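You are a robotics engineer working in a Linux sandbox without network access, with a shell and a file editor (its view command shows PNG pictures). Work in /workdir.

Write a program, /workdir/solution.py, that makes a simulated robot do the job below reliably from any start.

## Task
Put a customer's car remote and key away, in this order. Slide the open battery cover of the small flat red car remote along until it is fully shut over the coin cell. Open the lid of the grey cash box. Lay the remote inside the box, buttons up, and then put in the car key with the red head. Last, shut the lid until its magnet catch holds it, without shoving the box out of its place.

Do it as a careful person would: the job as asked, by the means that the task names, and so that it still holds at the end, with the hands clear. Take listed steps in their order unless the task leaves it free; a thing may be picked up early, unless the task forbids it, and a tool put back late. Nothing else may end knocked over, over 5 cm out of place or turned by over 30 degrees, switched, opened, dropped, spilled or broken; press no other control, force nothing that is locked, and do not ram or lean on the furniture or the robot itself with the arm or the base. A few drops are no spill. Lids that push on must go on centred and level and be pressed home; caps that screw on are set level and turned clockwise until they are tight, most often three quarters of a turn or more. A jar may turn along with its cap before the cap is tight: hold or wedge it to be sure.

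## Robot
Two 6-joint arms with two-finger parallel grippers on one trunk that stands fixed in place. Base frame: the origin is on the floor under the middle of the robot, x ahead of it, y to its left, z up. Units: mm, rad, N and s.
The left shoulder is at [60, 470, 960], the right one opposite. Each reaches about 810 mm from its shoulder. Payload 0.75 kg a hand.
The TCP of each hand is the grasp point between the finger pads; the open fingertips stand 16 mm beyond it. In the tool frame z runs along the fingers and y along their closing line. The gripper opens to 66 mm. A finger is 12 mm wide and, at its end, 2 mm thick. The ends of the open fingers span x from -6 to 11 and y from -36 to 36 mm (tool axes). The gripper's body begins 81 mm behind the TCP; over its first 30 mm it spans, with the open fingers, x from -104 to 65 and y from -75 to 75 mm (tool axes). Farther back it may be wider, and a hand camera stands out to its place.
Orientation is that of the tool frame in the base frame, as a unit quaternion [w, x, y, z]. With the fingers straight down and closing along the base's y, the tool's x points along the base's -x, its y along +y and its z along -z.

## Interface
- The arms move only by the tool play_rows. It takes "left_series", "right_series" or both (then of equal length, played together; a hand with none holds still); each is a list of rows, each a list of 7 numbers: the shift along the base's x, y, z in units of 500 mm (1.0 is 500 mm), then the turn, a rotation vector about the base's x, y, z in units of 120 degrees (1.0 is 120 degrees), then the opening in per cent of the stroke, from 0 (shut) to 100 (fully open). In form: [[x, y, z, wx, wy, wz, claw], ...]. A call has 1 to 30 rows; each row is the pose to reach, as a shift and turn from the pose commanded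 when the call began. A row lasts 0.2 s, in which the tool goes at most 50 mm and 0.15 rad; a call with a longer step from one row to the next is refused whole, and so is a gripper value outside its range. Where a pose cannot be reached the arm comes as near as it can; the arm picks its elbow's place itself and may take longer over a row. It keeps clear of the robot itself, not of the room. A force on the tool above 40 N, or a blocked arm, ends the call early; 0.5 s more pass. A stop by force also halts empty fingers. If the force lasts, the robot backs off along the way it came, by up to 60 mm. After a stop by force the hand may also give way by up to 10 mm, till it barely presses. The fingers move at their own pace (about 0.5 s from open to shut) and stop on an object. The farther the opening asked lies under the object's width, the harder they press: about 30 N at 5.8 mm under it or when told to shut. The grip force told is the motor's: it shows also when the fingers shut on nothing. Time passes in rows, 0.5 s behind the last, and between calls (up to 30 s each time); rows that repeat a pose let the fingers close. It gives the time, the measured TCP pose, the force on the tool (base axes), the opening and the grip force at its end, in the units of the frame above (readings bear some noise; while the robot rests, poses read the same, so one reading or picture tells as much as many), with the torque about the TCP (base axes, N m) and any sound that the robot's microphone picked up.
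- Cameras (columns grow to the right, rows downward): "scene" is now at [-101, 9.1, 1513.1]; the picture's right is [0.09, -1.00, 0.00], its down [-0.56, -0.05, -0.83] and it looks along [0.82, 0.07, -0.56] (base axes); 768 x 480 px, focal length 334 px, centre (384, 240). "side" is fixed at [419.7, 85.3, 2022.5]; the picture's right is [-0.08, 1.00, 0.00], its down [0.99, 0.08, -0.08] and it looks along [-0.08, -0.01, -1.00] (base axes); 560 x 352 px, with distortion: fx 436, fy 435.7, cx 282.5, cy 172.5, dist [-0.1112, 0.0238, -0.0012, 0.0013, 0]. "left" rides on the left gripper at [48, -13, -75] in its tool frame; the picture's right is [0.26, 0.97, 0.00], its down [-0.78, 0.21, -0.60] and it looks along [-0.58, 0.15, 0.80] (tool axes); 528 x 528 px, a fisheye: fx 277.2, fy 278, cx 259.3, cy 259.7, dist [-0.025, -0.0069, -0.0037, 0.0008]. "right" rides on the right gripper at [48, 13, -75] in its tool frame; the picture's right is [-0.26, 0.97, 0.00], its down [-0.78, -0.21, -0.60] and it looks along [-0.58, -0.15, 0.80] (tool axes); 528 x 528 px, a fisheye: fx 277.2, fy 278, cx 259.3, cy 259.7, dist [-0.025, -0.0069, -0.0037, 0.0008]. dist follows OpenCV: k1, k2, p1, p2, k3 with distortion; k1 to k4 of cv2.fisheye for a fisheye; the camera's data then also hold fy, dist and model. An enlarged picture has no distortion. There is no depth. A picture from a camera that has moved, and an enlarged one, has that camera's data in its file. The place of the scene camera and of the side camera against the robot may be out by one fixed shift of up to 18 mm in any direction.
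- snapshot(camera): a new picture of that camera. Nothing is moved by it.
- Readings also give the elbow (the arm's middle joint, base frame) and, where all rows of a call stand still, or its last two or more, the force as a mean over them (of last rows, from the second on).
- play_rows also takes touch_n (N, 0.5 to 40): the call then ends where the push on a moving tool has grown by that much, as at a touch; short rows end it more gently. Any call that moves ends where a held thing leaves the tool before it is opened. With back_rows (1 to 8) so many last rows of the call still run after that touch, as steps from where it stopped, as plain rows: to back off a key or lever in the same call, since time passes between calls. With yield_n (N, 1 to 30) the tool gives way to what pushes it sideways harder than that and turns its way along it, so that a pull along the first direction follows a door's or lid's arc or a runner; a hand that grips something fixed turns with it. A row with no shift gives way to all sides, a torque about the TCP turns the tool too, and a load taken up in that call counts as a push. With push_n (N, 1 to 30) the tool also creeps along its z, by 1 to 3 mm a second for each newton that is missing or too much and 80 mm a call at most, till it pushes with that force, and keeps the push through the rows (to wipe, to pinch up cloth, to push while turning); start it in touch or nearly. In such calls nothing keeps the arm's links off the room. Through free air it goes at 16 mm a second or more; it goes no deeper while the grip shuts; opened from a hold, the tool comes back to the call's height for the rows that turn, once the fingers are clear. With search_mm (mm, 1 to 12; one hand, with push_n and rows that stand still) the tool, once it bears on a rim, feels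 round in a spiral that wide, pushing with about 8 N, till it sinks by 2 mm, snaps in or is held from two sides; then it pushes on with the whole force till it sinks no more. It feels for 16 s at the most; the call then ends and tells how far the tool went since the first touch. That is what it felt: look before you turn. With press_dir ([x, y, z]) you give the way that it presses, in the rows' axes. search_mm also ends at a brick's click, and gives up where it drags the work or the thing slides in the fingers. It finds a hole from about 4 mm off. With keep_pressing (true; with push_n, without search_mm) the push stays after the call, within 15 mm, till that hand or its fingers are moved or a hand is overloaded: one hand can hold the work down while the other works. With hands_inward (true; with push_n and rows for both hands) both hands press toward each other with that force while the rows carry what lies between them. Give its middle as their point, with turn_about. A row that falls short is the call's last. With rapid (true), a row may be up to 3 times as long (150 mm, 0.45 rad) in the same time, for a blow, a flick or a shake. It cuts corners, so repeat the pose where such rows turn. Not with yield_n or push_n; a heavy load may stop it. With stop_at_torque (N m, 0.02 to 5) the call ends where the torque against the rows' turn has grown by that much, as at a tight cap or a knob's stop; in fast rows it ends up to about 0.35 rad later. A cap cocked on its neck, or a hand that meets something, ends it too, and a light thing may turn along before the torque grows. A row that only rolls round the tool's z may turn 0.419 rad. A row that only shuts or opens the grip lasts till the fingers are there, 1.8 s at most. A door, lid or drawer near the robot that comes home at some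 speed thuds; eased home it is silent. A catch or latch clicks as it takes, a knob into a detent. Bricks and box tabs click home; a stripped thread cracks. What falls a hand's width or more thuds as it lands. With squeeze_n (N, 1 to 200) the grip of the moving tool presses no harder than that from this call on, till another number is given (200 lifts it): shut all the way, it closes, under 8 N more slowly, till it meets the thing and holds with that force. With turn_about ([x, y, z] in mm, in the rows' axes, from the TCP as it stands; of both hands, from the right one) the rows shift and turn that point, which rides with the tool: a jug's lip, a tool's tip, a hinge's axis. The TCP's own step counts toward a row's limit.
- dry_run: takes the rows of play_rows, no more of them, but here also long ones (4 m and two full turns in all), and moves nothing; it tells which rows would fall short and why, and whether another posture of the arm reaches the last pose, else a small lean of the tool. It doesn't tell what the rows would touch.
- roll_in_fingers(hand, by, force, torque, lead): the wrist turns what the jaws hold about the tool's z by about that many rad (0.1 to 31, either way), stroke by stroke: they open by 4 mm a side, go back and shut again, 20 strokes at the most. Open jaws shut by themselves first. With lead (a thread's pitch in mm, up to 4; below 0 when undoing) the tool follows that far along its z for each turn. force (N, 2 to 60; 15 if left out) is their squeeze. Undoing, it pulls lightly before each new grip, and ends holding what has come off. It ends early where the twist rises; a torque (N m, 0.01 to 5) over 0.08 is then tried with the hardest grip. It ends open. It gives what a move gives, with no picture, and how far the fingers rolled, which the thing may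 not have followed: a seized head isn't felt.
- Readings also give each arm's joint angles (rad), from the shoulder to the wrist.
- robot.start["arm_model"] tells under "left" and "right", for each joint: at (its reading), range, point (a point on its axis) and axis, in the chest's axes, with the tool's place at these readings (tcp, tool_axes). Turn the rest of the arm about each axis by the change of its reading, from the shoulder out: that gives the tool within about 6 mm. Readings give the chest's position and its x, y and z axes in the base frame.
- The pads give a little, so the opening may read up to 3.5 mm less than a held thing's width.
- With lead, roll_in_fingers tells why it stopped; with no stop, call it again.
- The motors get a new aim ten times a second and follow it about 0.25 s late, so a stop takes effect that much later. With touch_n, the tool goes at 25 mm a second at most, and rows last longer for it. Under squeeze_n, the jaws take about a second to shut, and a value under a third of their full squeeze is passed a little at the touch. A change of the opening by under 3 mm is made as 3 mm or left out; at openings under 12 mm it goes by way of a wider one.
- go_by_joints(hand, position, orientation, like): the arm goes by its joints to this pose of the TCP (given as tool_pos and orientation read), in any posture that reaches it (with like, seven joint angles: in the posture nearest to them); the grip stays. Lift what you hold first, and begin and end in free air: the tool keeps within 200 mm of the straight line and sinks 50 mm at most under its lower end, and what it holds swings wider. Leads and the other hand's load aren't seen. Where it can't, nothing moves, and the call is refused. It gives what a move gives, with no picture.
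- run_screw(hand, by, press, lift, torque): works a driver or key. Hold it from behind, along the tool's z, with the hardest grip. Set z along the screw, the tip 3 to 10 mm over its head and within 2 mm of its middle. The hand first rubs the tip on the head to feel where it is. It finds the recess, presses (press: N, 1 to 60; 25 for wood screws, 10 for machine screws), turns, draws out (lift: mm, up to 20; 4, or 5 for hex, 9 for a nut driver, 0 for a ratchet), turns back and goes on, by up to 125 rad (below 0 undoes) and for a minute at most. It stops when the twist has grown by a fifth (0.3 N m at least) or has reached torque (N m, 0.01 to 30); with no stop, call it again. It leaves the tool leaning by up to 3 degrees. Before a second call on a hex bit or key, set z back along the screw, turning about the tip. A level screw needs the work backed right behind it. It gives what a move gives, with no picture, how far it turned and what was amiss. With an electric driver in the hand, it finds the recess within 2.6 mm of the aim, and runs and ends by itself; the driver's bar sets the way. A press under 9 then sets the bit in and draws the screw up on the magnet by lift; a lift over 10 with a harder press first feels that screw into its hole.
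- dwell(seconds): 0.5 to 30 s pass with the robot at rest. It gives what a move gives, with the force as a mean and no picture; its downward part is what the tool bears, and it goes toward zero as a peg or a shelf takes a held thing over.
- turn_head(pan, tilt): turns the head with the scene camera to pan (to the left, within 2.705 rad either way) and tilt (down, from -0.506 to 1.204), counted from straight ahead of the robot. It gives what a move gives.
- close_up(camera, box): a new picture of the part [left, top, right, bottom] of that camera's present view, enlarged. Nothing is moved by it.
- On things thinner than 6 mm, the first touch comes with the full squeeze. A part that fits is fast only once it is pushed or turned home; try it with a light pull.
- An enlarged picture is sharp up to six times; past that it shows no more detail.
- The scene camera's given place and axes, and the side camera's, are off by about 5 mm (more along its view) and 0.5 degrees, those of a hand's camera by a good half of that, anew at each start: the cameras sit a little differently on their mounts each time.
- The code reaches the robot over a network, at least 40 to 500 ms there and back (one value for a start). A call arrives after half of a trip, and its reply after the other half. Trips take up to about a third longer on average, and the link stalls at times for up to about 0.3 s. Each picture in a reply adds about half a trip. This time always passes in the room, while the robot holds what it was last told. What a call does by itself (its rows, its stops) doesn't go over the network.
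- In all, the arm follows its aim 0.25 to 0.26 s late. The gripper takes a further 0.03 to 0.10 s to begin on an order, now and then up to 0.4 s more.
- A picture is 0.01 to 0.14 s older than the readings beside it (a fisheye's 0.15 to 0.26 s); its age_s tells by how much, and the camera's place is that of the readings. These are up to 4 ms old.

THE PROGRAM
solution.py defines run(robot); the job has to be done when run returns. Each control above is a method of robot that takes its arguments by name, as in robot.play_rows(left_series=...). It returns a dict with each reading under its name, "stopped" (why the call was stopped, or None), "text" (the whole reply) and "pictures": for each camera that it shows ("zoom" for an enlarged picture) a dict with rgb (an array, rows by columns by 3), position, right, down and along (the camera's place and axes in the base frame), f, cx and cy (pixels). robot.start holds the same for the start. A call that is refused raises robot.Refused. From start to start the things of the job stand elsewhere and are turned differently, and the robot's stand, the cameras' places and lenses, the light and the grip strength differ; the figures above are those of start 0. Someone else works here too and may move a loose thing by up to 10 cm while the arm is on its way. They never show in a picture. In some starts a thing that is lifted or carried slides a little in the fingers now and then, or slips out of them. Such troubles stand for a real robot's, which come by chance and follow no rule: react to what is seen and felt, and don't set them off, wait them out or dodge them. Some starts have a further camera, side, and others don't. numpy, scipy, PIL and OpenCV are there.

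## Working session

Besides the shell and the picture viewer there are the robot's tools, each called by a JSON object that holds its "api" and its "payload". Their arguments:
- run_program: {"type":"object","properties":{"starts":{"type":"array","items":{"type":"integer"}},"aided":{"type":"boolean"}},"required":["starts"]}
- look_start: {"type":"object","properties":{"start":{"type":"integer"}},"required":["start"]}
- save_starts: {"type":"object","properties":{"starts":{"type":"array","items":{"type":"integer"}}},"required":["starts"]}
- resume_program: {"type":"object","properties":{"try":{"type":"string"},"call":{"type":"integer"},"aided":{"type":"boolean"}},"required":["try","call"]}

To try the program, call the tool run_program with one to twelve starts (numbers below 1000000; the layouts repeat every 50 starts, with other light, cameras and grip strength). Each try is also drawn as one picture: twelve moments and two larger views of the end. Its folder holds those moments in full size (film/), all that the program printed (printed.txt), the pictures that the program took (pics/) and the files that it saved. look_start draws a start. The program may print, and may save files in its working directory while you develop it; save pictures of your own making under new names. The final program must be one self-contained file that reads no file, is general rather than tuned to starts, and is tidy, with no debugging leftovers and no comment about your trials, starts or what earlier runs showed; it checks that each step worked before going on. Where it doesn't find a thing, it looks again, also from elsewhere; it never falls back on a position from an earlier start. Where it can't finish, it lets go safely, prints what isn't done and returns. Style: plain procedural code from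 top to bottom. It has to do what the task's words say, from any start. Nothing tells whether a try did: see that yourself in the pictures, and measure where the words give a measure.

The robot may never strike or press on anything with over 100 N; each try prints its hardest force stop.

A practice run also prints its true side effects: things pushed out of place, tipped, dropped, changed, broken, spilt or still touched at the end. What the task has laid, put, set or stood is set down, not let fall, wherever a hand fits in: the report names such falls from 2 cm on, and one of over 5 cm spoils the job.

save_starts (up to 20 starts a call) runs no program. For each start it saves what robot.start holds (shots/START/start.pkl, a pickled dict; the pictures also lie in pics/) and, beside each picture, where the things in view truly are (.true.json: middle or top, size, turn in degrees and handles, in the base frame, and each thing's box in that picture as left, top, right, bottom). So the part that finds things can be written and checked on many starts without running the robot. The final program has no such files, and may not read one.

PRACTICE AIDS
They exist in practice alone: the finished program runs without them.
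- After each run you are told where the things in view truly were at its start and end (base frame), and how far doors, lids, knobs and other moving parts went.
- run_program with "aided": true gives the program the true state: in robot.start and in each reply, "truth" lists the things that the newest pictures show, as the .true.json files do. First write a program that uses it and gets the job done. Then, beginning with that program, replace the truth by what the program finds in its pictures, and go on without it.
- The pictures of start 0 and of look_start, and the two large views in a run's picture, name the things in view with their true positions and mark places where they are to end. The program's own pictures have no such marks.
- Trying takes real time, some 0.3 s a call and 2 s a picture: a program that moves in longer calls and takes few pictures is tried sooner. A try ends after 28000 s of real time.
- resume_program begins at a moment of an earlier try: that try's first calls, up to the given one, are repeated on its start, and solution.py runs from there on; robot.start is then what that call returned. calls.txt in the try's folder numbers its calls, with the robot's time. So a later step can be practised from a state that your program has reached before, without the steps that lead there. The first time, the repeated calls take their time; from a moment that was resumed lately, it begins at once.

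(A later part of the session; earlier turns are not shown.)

```bash
cd /workdir; ls; ls dev; wc -l dev/*.py; cat mk.sh; cat dev/base.py
```

```text
dev
mk.sh
pics
runs
shots
solution.py
start0
tab.py
v
base.py
e1.py
e10.py
e11.py
e12.py
e13.py
e2.py
e3.py
e4.py
e5.py
e6.py
e7.py
e8.py
e9.py
exp.py
fit.py
hand.py
kin.py
lib.py
mont.py
mot.py
rect.py
see.py
t1.py
t2.py
t3.py
t4.py
t5.py
t6.py
   65 dev/base.py
   22 dev/e1.py
   29 dev/e10.py
   23 dev/e11.py
   17 dev/e12.py
   17 dev/e13.py
   23 dev/e2.py
   19 dev/e3.py
   34 dev/e4.py
   12 dev/e5.py
   26 dev/e6.py
   22 dev/e7.py
   30 dev/e8.py
   47 dev/e9.py
   22 dev/exp.py
   61 dev/fit.py
   43 dev/hand.py
   13 dev/kin.py
    4 dev/lib.py
   16 dev/mont.py
   67 dev/mot.py
   20 dev/rect.py
   72 dev/see.py
   21 dev/t1.py
   21 dev/t2.py
   47 dev/t3.py
   35 dev/t4.py
   10 dev/t5.py
   14 dev/t6.py
  852 total
cat dev/base.py dev/fit.py dev/hand.py dev/mot.py dev/see.py "$@" > solution.py
import numpy as np, pickle, cv2
from scipy.spatial.transform import Rotation as Rot
A=lambda *v: np.array(v,float)
unit=lambda v: np.asarray(v,float)/np.linalg.norm(v)
S={'cmd':{}, 'n':0, 'log':[]}
def quat_R(q): return Rot.from_quat([q[1],q[2],q[3],q[0]]).as_matrix()
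def R_quat(R):
    q=Rot.from_matrix(R).as_quat(); return [float(q[3]),*map(float,q[:3])]
def rv(v): return Rot.from_rotvec(v).as_matrix()
def logR(R): return Rot.from_matrix(R).as_rotvec()
def pose(r,h): return np.array(r[h+'_tool_pos'],float), quat_R(r[h+'_orientation'])
def frame(z,y):
    z=unit(z); y=unit(np.asarray(y,float)-z*(z@np.asarray(y,float))); return np.column_stack([np.cross(y,z),y,z])
def init(robot):
    S['robot']=robot; S['r']=robot.start
    for h in ('left','right'):
        p,R=pose(robot.start,h); S['cmd'][h]=[p,R,100.0*robot.start[h+'_width']/66]
def brief(h,tag=''):
    r=S['r']; p,R=pose(r,h); c=S['cmd'][h]
    print(tag,h,'t',r['clock'],'p',p,'err',np.round(p-c[0],1),np.round(np.degrees(logR(R@c[1].T)),1),'F',r[h+'_contact_force'],'w',r[h+'_width'],r['stopped'])
def path(h,way,speed=40,turn=0.12,hold=0,**kw):
    p0,R0,c0=S['cmd'][h]; rows=[]
    p,R,c=p0,R0,c0
    for q,Q,d in way:
        Q=R if Q is None else Q; d=c if d is None else d; q=p if q is None else np.asarray(q,float)
        w=logR(Q@R.T); n=max(1,int(np.ceil(max(np.linalg.norm(q-p)/speed,np.linalg.norm(w)/turn))))
        for i in range(1,n+1): rows.append((p+(q-p)*i/n, rv(w*i/n)@R, c+(d-c)*i/n))
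        p,R,c=q,Q,d
    rows+= [rows[-1]]*hold
    while rows:
        part,rows=rows[:24],rows[24:]
        p0,R0,_=S['cmd'][h]
        ser=[[*map(float,(a-p0)/500),*map(float,logR(B@R0.T)/np.radians(120)),float(np.clip(d,0,100))] for a,B,d in part]
        r=S['r']=S['robot'].play_rows(**{h+'_series':ser},**kw)
        S['cmd'][h]=list(part[-1])
        if r['stopped']:
            print('STOP',r['stopped']); S['cmd'][h]=[*pose(r,h),part[-1][2]]; break
    return S['r']
def go(h,p=None,R=None,c=None,**kw): return path(h,[(p,R,c)],**kw)
def truth():
    for t in S['r'].get('truth',[]): S.setdefault('T',{})[t['name']]=t
    return S['T']
def project(p,X):
    d=np.asarray(X,float)-p['position']; x,y,z=d@p['right'],d@p['down'],d@p['along']
    if p.get('model')=='fisheye':
        r=np.hypot(x,y)+1e-9; t=np.arctan2(r,z); k=p['dist']
        s=t*(1+k[0]*t**2+k[1]*t**4+k[2]*t**6+k[3]*t**8)/r; x,y=x*s,y*s
    else:
        x,y=x/z,y/z
        if p.get('model')=='radial':
            k=p['dist']; r2=x*x+y*y; s=1+k[0]*r2+k[1]*r2*r2; x,y=x*s+2*k[2]*x*y+k[3]*(r2+2*x*x),y*s+k[2]*(r2+2*y*y)+2*k[3]*x*y
    return np.stack([p['cx']+p['f']*x,p['cy']+p.get('fy',p['f'])*y],-1)
def keep(tag,p):
    S['log'].append((tag,p,{k:v for k,v in S['r'].items() if k!='pictures'})); return p
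def snap(cam,tag=''):
    r=S['robot'].snapshot(camera=cam); S.setdefault('cam',{})[cam]=r['pictures'][cam]
    if 'truth' in r: S['r']['truth']=r['truth']
    return keep(tag or cam,r['pictures'][cam])
def zoom(cam,X,mm,tag=''):
    p=S['cam'][cam]; u=project(p,X); hh=max(20,mm*p['f']/np.linalg.norm(np.asarray(X)-p['position']))
    H,W=p['rgb'].shape[:2]
    r=S['robot'].close_up(camera=cam,box=[int(max(0,u[0]-hh)),int(max(0,u[1]-hh)),int(min(W,u[0]+hh)),int(min(H,u[1]+hh))])
    return keep(tag or cam+'zoom',r['pictures']['zoom'])
def dump(): pickle.dump(S['log'],open('log.pkl','wb'))
np.set_printoptions(suppress=True,precision=2,linewidth=200)
```

```bash
cd /workdir; cat dev/mot.py; cat dev/exp.py
```

```text
SH={'left':A(60,470,960),'right':A(60,-470,960)}
L1,L2,L3=305.9,300.,200.
STIFF=A(150,150,270,40,40,20)*1000
Ry=lambda a: rv(A(0,a,0))
def ik(h,p,R,near=None):
    W=p-L3*R[:,2]-SH[h]; az=np.arctan2(W[1],W[0]); r=np.hypot(W[0],W[1]); d=min(np.hypot(r,W[2]),L1+L2-0.05)
    b=np.arctan2(r,W[2]); a1=b-np.arccos((L1**2+d*d-L2**2)/(2*L1*d)); a2=b+np.arccos((L2**2+d*d-L1**2)/(2*L2*d))
    M=(Rz(az)@Ry(a2)).T@R
    return A(az,a1,a2-a1,np.arctan2(M[1,2],M[0,2]),np.arccos(np.clip(M[2,2],-1,1)),np.arctan2(M[2,1],-M[2,0]))
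def fk(h,q):
    B=Rz(q[0]); R=B@Ry(q[1]+q[2])@Rz(q[3])@Ry(q[4])@Rz(q[5])
    return SH[h]+B@(L1*Ry(q[1])[:,2]+L2*Ry(q[1]+q[2])[:,2])+L3*R[:,2],R
def now_q(h): return ik(h,*pose(S['r'],h))
def lag_init():
    S['lag']={h:{'x':np.column_stack([A(0,10,12,0,0,0),A(4,19,10,5,7,4)])/1000,'P':np.array([np.diag(A(6,4)**2)/1e6]*6),'dir':np.zeros(6)} for h in SH}
def tipfk(h,q):
    a,B=fk(h,q); return a+B@S['tip'][h]
def give(h,q,press):
    if press is None: return 0
    return np.array([(tipfk(h,q+1e-4*e)-tipfk(h,q))/1e-4 for e in np.eye(6)])@press/STIFF
def learn(h,q0,qc,s,run):
    G=S['lag'][h]; q1=now_q(h); dq=q1-qc
    for j in range(6):
        G['P'][j]+=np.diag([(0.01*np.abs(q1-q0)[[1,2,4,j]].sum())**2+1e-7,1e-7])
        if run[j]:
            H=A(1,-s[j]); K=G['P'][j]@H/(H@G['P'][j]@H+2e-6)
            G['x'][j]+=K*np.clip(dq[j]-H@G['x'][j],-.015,.015); G['P'][j]-=np.outer(K,H@G['P'][j])
    S.setdefault('lagdata',[]).append((h,q0,q1,qc,s.copy(),run.copy()))
def move(h,way,speed=25,turn=0.09,hold=1,press=None,free=True,**kw):
    G=S['lag'][h]; p,R=pose(S['r'],h); off=S['tip'][h]; t=p+R@off; c=S['cmd'][h][2]; steps=[]
    for u,Q,d in way:
        Q=R if Q is None else Q; d=c if d is None else d; u=t if u is None else np.asarray(u,float)
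        w=logR(Q@R.T); n=max(1,int(np.ceil(max(np.linalg.norm(u-t)/speed,np.linalg.norm(w)/turn))))
        for i in range(1,n+1): steps.append((t+(u-t)*i/n,rv(w*i/n)@R,c+(d-c)*i/n))
        t,R,c=u,Q,d
    q0=now_q(h); Q=np.array([q0]+[ik(h,t-R@off,R) for t,R,c in steps]); rows=[]
    for i,(t,R,c) in enumerate(steps,1):
        q=Q[i]; d=Q[i]-Q[max(0,i-3)]; s=np.where(np.abs(d)>0.001,np.sign(d),0)
        qc=q-G['x'][:,0]+s*G['x'][:,1]+give(h,q,press)
        rows.append((*fk(h,qc),c))
    path(h,rows,speed=48,turn=0.145,hold=hold,**kw)
    if free and press is None and not S['r']['stopped']:
        learn(h,q0,qc,s,(np.abs(d)>0.006)&(s*(now_q(h)-q0)>0.006))
    S.setdefault('aim',{})[h]=(t,R)
    return S['r']
def trim(h,tol=1.0,n=3):
    t,R=S['aim'][h]; G=S['lag'][h]; q=ik(h,t-R@S['tip'][h],R)
    for i in range(n):
        if np.linalg.norm(tip(h)-t)<tol: break
        q0=now_q(h); d=q-q0; s=np.where(np.abs(d)>0.0012,np.sign(d),0)
        qc=q-G['x'][:,0]+s*G['x'][:,1]
        path(h,[(*fk(h,qc),None)],speed=48,turn=0.145,hold=2)
        e=s*(q-now_q(h)); learn(h,q0,qc,s,(s!=0)&((s*(now_q(h)-q0)>0.002)|(e>0.002)))
        print('   trim',np.round(tip(h)-t,1),np.round(d*1000),np.round((now_q(h)-q)*1000))
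def relax(h,press=None,c=None,hold=1):
    q=now_q(h); path(h,[(*fk(h,q-S['lag'][h]['x'][:,0]+give(h,q,press)),c)],speed=48,turn=0.145,hold=hold)
def mv(h,t=None,R=None,c=None,tag='',**kw):
    if R is None and h in S.get('aim',{}): R=S['aim'][h][1]
    if t is None and h in S.get('aim',{}): t=S['aim'][h][0]
    move(h,[(t,R,c)],**kw)
    r=S['r']; print(f"{tag:8s}{r['clock']:5.1f} e",np.round(tip(h)-S['aim'][h][0],1),np.round(np.degrees(logR(pose(r,h)[1]@S['aim'][h][1].T)),1),'F',np.round(r[h+'_contact_force']).astype(int),'w',r[h+'_width'],r[h+'_grip_force'],[l for l in r['text'].split('\n') if 'sound' in l or 'click' in l or 'thud' in l] or '')
def reach(h,t,R): return np.linalg.norm(t-216*R[:,2]-SH[h])
def box_truth():
    l=truth()['cash box lid']; H=A(*l['pivot']); ex=-A(*l['axis']); ex=unit(ex*[1,1,0]); ey=np.cross((0,0,1),ex); B=H-86.5*ey; B[2]=880
    return B,ex,ey,H
def lidstate(tag):
    snap('scene',tag); T=truth(); b=T.get('cash box',{}); print('   ',tag,'lid',T['cash box lid']['now'],T['cash box lid']['centre'],b.get('tilt'),b.get('foot_top_z'),[l for l in S['r']['text'].split('\n') if not l.startswith(('left','right','chest','head','clock'))]); return T['cash box lid']['now']
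ez=A(0,0,1)
def see_box(h,B,Q,tag,reaches=(20,15,10,6,4,2,1.5,1.5),fix=False):
    p=snap(h,tag); clear_view(p,S['r'],h); pv=tip(h); E=S.setdefault('E',{}).get(h,np.eye(3))
    t,R,q=fit_pose(p,box_model,pv+E@(B-pv),E@Q,reaches)
    if fix: Q=Rz(np.arctan2(*(E.T@R)[[1,0],0]))
    E=S['E'][h]=R@Q.T; B=pv+E.T@(t-pv)
    print(tag,'box',np.round(B,1),np.round(np.degrees(logR(E)),1),round(q,2),'tip in box',np.round((pv-B)@Q,1)); return B,Q
def jump(h,t,R):
    S['r']=S['robot'].go_by_joints(hand=h,position=list(t-R@S['tip'][h]),orientation=R_quat(R)); S['cmd'][h]=[t-R@S['tip'][h],R,S['cmd'][h][2]]
def roll(h,a,**kw):
    p,R,c=S['cmd'][h]; go(h,p,R@Rz(a),**kw)
def state(h,tag):
    r=S['r']; snap('scene',tag); T=truth(); print(tag,'w',r[h+'_width'],r[h+'_grip_force'],'F',np.round(r[h+'_contact_force']),'lid',T['cash box lid']['now'],T['cash box lid']['centre'],T.get('cash box',{}).get('tilt'),[l for l in S['r']['text'].split('\n') if not l.startswith(('left','right','chest','head','clock'))]); return T['cash box lid']['now']
def begin(robot):
    init(robot); lag_init(); T=truth()
    for g in SH: find_tips(robot.start['pictures'][g],robot.start,g)
    S['r']=robot.turn_head(pan=0.1,tilt=0.8)
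    B,ex,ey,H=box_truth(); return B,np.column_stack([ex,ey,ez])
def rapid(h,shifts):
    p,R,c=S['cmd'][h]; S['r']=r=S['robot'].play_rows(**{h+'_series':[[*map(float,s/500),0,0,0,float(c)] for s in shifts]},rapid=True)
    S['cmd'][h][0]=p+shifts[-1]
    if r['stopped']: print('STOP',r['stopped']); S['cmd'][h]=[*pose(r,h),c]
```

```bash
cd /workdir; cat dev/see.py; cat dev/hand.py; cat dev/fit.py
```

```text
def ring(hx,hy,r,z,cx=0.,cy=0.,n=5):
    a=np.linspace(0,np.pi/2,n); q=np.column_stack([hx-r+r*np.cos(a),hy-r+r*np.sin(a)])
    q=np.vstack([q*s for s in ((1,1),(1,-1),(-1,1),(-1,-1))])+[cx,cy]
    return np.column_stack([q,np.full(len(q),float(z))])
def channel(pic,name):
    if name not in pic:
        f=gaussian_filter(pic['rgb'].astype(np.float32),(.8,.8,0))+8
        pic['red']=f[...,0]-.5*(f[...,1]+f[...,2]); pic['grey']=np.log(f.mean(2))
        pic['warm']=gaussian_filter(np.log(f[...,0]/(.7*f[...,1]+.3*f[...,2])),.6)
    return pic[name]
def line(a,b,step):
    a,b=A(*a),A(*b); n=max(2,int(np.linalg.norm(b-a)/step)); t=(np.arange(n)+.5)[:,None]/n
    return a+(b-a)*t,np.tile(unit(b-a),(n,1))
def clear_view(pic,r=None,h=None):
    m=np.zeros(pic['rgb'].shape[:2],np.uint8)
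    if pic.get('model')=='fisheye': cv2.circle(m,(int(pic['cx']),int(pic['cy'])),300,1,-1)
    else: m[:]=1
    if h:
        o,R=pose(r,h); w=r[h+'_width']/2
        for s in (1,-1):
            for pts in ([(6,-1,1),(-6,-1,1),(6,3,1),(-6,3,1),(13,19,-32),(-18,19,-32),(13,1,-32),(-18,1,-32)],
                        [(15,1,-30),(-18,1,-30),(15,30,-30),(-18,30,-30),(20,4,-70),(-30,4,-70),(20,42,-70),(-30,42,-70)]):
                X=(A(*pts)+[0,w,0])*[1,s,1]+S['tip'][h]; X=(X[:,None]+np.linspace(0,1,4)[:,None,None,None]*(X[None]-X[:,None])).reshape(-1,3)
                X=X@R.T+o; X=X[(X-pic['position'])@pic['along']>0]
                cv2.fillConvexPoly(m,cv2.convexHull(project(pic,X).astype(np.int32)),0)
    pic['clear']=m
def edge_points(pic,t,R,part,reach):
    X,T,N,name,kind=part; img=channel(pic,name)
    u=project(pic,X@R.T+t); d=project(pic,(X+.1*T)@R.T+t)-u; o=project(pic,(X+.1*N)@R.T+t)-u
    n=np.column_stack([d[:,1],-d[:,0]]); n/=np.linalg.norm(n,axis=1)[:,None]+1e-12; k=np.sum(n*o,1); n*=np.sign(k)[:,None]; k=np.abs(k)*10+1e-6
    m=np.clip(reach*k,1,60)+2; s=np.arange(-int(m.max()),int(m.max())+1.)
    q=u[:,None]+s[None,:,None]*n[:,None]-.5; at=[q[...,1],q[...,0]]
    prof=map_coordinates(img,at,order=1,cval=np.nan); ok=map_coordinates(pic['clear'],at,order=0)>0
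    g=-kind*np.gradient(prof,axis=1) if kind else gaussian_filter1d(prof,1.2,axis=1,order=2,mode='nearest')
    g=np.where(ok&np.isfinite(g),g,0)
    j=np.argmax((g*np.exp(-.5*(s/m[:,None])**2)*(np.abs(s)<m[:,None]))[:,1:-1],1)+1; i=np.arange(len(j))
    a,b,c=g[i,j-1],g[i,j],g[i,j+1]
    e=u+(s[j]+np.clip(.5*(a-c)/np.minimum(a-2*b+c,-1e-9),-1,1))[:,None]*n
    seen=ok[:,len(s)//2]&((X@R.T+t-pic['position'])@pic['along']>0)
    good=seen&(b>.3*np.percentile(b[seen],80)+1e-6) if seen.any() else seen
    return X[good],e[good],n[good]/np.minimum(k[good,None],3),np.sum(seen)
def fit_pose(pic,model,t,R,reaches,sig=(30,30,30,.08,.08,.2)):
    sig=A(*sig); t0,R0=t,R
    for reach in reaches:
        E=[edge_points(pic,t,R,part,reach) for part in model((pic['position']-t)@R)]
        X,e,n=(np.vstack([x[i] for x in E]) for i in range(3))
        res=lambda d: np.sum((project(pic,X@(rv(d[3:])@R).T+t+d[:3])-e)*n,1)
        c=.25*reach
        for it in range(4):
            r=res(np.zeros(6)); J=np.column_stack([(res(1e-4*d)-r)/1e-4 for d in np.eye(6)]); w=1/(1+(r/c)**2)/c**2/4
            H=J.T@(J*w[:,None])+np.diag(sig**-2); d=-np.linalg.solve(H,J.T@(w*r)+np.r_[t-t0,logR(R@R0.T)]/sig**2)
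            t,R=t+d[:3],rv(d[3:])@R
    r=res(np.zeros(6)); S['dbg']=(X,e,n,r,H)
    return t,R,np.sum(np.abs(r)<.7*reach)/max(30,sum(x[3] for x in E))
BOXG=[125,84,10,7.5,2,75,8,78.5,20,80]
def box_model(eye,g=None):
    hx,hy,r,b,i2,z2,i3,z3,i4,z4=BOXG if g is None else g
    hull=np.vstack([ring(hx-b,hy-b,r,0),ring(hx,hy,r,53),ring(hx,hy,r,54),ring(hx-i2,hy-i2,r,z2),ring(hx-i3,hy-i3,r,z3),ring(hx-i4,hy-i4,r,z4)])
    parts=[(*rim(eye,hull,4),'warm',1)]
    for n,u,d,half in ((A(1,0,0),A(0,1,0),hx,72),(A(-1,0,0),A(0,1,0),hx,72),(A(0,1,0),A(1,0,0),hy,112),(A(0,-1,0),A(1,0,0),hy,112)):
        for inset,z,kind in ((.3,53.5,0),(i2,z2,-1)):
            X,T=line(n*(d-inset)-u*half+[0,0,z],n*(d-inset)+u*half+[0,0,z],3); v=unit_rows(eye-X); see=(v@n>.3)&((v[:,2]>.15)|(kind==0))
            if n[1]<0 and kind==0: see&=np.abs(X[:,0])>40
            if see.sum()>3: parts.append((X[see],T[see],np.cross(v,np.cross(A(0,0,1),v))[see]/np.hypot(v[see,0],v[see,1])[:,None],'grey',kind))
    return parts
def unit_rows(v): return v/np.linalg.norm(v,axis=1)[:,None]
def show(pic,t,R,sc=1):
    im=cv2.resize(pic['rgb'],None,fx=sc,fy=sc,interpolation=cv2.INTER_CUBIC); X,e,n,r,H=S['dbg']
    im[cv2.resize(pic['clear'],None,fx=sc,fy=sc)==0]//=2
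    for a in project(pic,X@R.T+t): cv2.circle(im,tuple(int(v) for v in a*sc),1,(0,255,0),-1)
    for a in e: cv2.circle(im,tuple(int(v) for v in a*sc),1,(255,255,0),-1)
    return im
def in_tool(p,r,h):
    o,R=pose(r,h); q=dict(p); q['position']=(p['position']-o)@R
    for k in('right','down','along'): q[k]=p[k]@R
    return q
def finger_edges():
    out=[]
    for s in (1,-1):
        a=A(5,s*33,0);b=A(-5,s*33,0);c=A(5,s*34.66,0);b2=A(-13.76,s*35.38,-25);c2=A(7.64,s*42.37,-15)
        for p,q,n in ((b2,b,16),(b,a,10),(a,c,2),(c,c2,14)):
            t=(np.arange(n)+.5)[:,None]/n; out.append(np.column_stack([p+(q-p)*t,np.tile(unit(q-p),(n,1)),np.full(n,s)]))
    return np.vstack(out)
def find_tips(p,r,h):
    q=in_tool(p,r,h); img=gaussian_filter(p['rgb'].astype(np.float32).mean(2),.7); Sg=finger_edges(); d=A(3,0,17.5)
    for reach in (30,30,20,12,6,4,3):
        u=project(q,Sg[:,:3]+d); t=project(q,Sg[:,:3]+d+.1*Sg[:,3:6])-u
        n=np.column_stack([t[:,1],-t[:,0]])*Sg[:,6:]; n/=np.linalg.norm(n,axis=1)[:,None]
        s=np.arange(-reach,reach+1.); P=u[:,None]+s[None,:,None]*n[:,None]-.5
        G=np.gradient(map_coordinates(img,[P[...,1],P[...,0]],order=1),axis=1)
        j=np.argmax(G[:,1:-1],1)+1;i=np.arange(len(j));a,b,c=G[i,j-1],G[i,j],G[i,j+1]
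        e=u+(s[j]+np.clip(.5*(a-c)/np.minimum(a-2*b+c,-1e-9),-1,1))[:,None]*n; ok=b>6
        f=least_squares(lambda d:np.sum((project(q,Sg[:,:3]+d)-e)*n,1)*ok,d,loss='cauchy',f_scale=reach/5); d=f.x
    S.setdefault('tip',{})[h]=d; print('tips',h,d,np.mean(ok&(np.abs(f.fun)<.6)))
def tip(h):
    p,R=pose(S['r'],h); return p+R@S['tip'][h]
def settle(h,target,R=None,tol=0.8,axes=(1,1,1),n=4):
    for i in range(n):
        e=(target-tip(h))*axes
        if np.linalg.norm(e)<tol: break
        go(h,S['cmd'][h][0]+e,hold=2,speed=15)
    print('settled',i,target-tip(h))
def tip_go(h,t,R=None,c=None,**kw):
    R=S['cmd'][h][1] if R is None else R
    return go(h,t-R@S['tip'][h],R,c,**kw)
def see_remote(h,P,tag,reaches=(10,8,6,4,2,1,1)):
    p=snap(h,tag); pv=tip(h)
    P0=np.r_[P[:4],0,0,0]
    Q,q,dbg=refine(p,redness(p),remote_parts(),P0,[30,30,20,0.01,.1,.1,.1],pv,reaches,start=P)
    loc=(pv-Q[:3])@Rz(Q[3])
    print(tag,'remote',Q[:3],np.degrees(Q[3:]),round(q,2),'tip in remote',loc); return Q
def tr(*names):
    T=truth()
    for n in names:
        t=T.get(n,{}); print('   true',n,t.get('centre'),t.get('now'),t.get('yaw'))
from scipy.optimize import least_squares
from scipy.ndimage import map_coordinates, gaussian_filter, gaussian_filter1d
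Rz=lambda a: rv(A(0,0,a))
def slab(hx,hy,r,z,cx=0.,cy=0.,n=5):
    a=np.linspace(0,np.pi/2,n); q=np.column_stack([hx-r+r*np.cos(a),hy-r+r*np.sin(a)])
    q=np.vstack([q*s for s in ((1,1),(1,-1),(-1,1),(-1,-1))])+[cx,cy]
    return np.column_stack([q,np.full(len(q),float(z))])
def rim(eye,pts,step):
    """samples on the outline of a convex body seen from eye; points and a point a little outside"""
    w=unit(pts.mean(0)-eye); u=unit(np.cross(w,A(0.3,0.9,0.1))); v=np.cross(w,u)
    d=pts-eye; q=np.column_stack([d@u,d@v])/(d@w)[:,None]
    idx=cv2.convexHull((1000*q).astype(np.float32),returnPoints=False)[:,0]
    a=pts[idx]; b=np.roll(a,-1,0); L=np.linalg.norm(np.cross(b-a,w),axis=1)+1e-9; s=np.r_[0,np.cumsum(L)]
    t=np.arange(step/2,s[-1],step); k=np.searchsorted(s,t)-1
    X=a[k]+(b-a)[k]*((t-s[k])/L[k])[:,None]; T=(b-a)[k]/L[k][:,None]
    N=np.cross(T,X-eye); N/=np.linalg.norm(N,axis=1)[:,None]
    N*=np.sign(np.sum(N*(X-pts.mean(0)),1))[:,None]
    return X,T,N
def placed(P,X,pivot):
    """P: x y z yaw rx ry rz. model points as they show in the camera as read"""
    W=X@Rz(P[3]).T+P[:3]
    return (W-pivot)@rv(P[4:7])+pivot
def find_edges(pic,img,P,pivot,pts,step,reach,sign,valid=None):
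    eye=(rv(P[4:7])@(pic['position']-pivot)+pivot-P[:3])@Rz(P[3])
    X,T,N=rim(eye,pts,step)
    u=project(pic,placed(P,X,pivot)); t=project(pic,placed(P,X+0.1*T,pivot))-u; o=project(pic,placed(P,X+0.1*N,pivot))-u
    n=np.column_stack([t[:,1],-t[:,0]]); n/=np.linalg.norm(n,axis=1)[:,None]; k=np.sum(n*o,1); n*=np.sign(k)[:,None]; k=np.abs(k)*10
    m=max(3,int(reach*np.median(k)))+2; s=np.arange(-m,m+1.)
    q=u[:,None]+s[None,:,None]*n[:,None]-0.5
    prof=map_coordinates(img,[q[...,1],q[...,0]],order=1,cval=np.nan)
    g=-sign*np.gradient(prof,axis=1); g[np.isnan(g)]=0
    j=np.argmax((g*np.exp(-0.5*(s/m)**2))[:,1:-1],1)+1; i=np.arange(len(j))
    a,b,c=g[i,j-1],g[i,j],g[i,j+1]
    e=u+(s[j]+np.clip(0.5*(a-c)/np.minimum(a-2*b+c,-1e-9),-1,1))[:,None]*n
    ok=b>0.3*np.percentile(b,80)+1e-6
    if valid is not None: ok&=map_coordinates(valid,[e[:,1]-0.5,e[:,0]-0.5],order=0)>0
    return X[ok],e[ok],n[ok]/k[ok,None],len(X)
def refine(pic,img,parts,P0,sig,pivot,reaches=(6,4,2,1,1),valid=None,start=None):
    P0=np.array(P0,float); sig=np.array(sig,float); P=P0.copy() if start is None else np.array(start,float)
    for reach in reaches:
        E=[find_edges(pic,img,P,pivot,pts,step,reach,sign,valid) for pts,step,sign in parts]
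        X,e,n=(np.vstack([x[i] for x in E]) for i in range(3))
        res=lambda P: np.sum((project(pic,placed(P,X,pivot))-e)*n,1)
        c=0.25*reach
        for it in range(4):
            r=res(P); J=np.column_stack([(res(P+1e-4*d)-r)/1e-4 for d in np.eye(7)])
            w=1/(1+(r/c)**2)/c**2/4
            P=P-np.linalg.solve(J.T@(J*w[:,None])+np.diag(sig**-2),J.T@(w*r)+(P-P0)/sig**2)
    r=res(P)
    return P,np.sum(np.abs(r)<0.6*reach)/sum(x[3] for x in E),(X,e,n,r)
def redness(pic):
    f=pic['rgb'].astype(np.float32); return gaussian_filter(f[...,0]-0.5*(f[...,1]+f[...,2]),1.0)
def remote_parts(g=(20,40,2.0,1.6,13,7.5,9.5,-24,18,0.8)):
    hx,hy,c,cz,h,br,bx,by,bh,bc=g
    body=np.vstack([slab(hx,hy,c,cz,n=2),slab(hx,hy,c,h-cz,n=2),slab(hx-c,hy-c,0,0,n=2),slab(hx-c,hy-c,0,h,n=2)])
    return [(body,1.5,1)]+[(np.vstack([slab(br,br,br,h,s*bx,by,9),slab(br,br,br,bh-bc,s*bx,by,9),slab(br-bc,br-bc,br-bc,bh,s*bx,by,9)]),1.5,-1) for s in (1,-1)]
def draw(pic,P,pivot,dbg,sc=1):
    im=cv2.resize(pic['rgb'],None,fx=sc,fy=sc,interpolation=cv2.INTER_CUBIC); X,e,n,r=dbg
    for a in project(pic,placed(P,X,pivot)): cv2.circle(im,tuple(int(v) for v in a*sc),1,(0,255,0),-1)
    for a in e: cv2.circle(im,tuple(int(v) for v in a*sc),1,(255,255,0),-1)
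    return im
```

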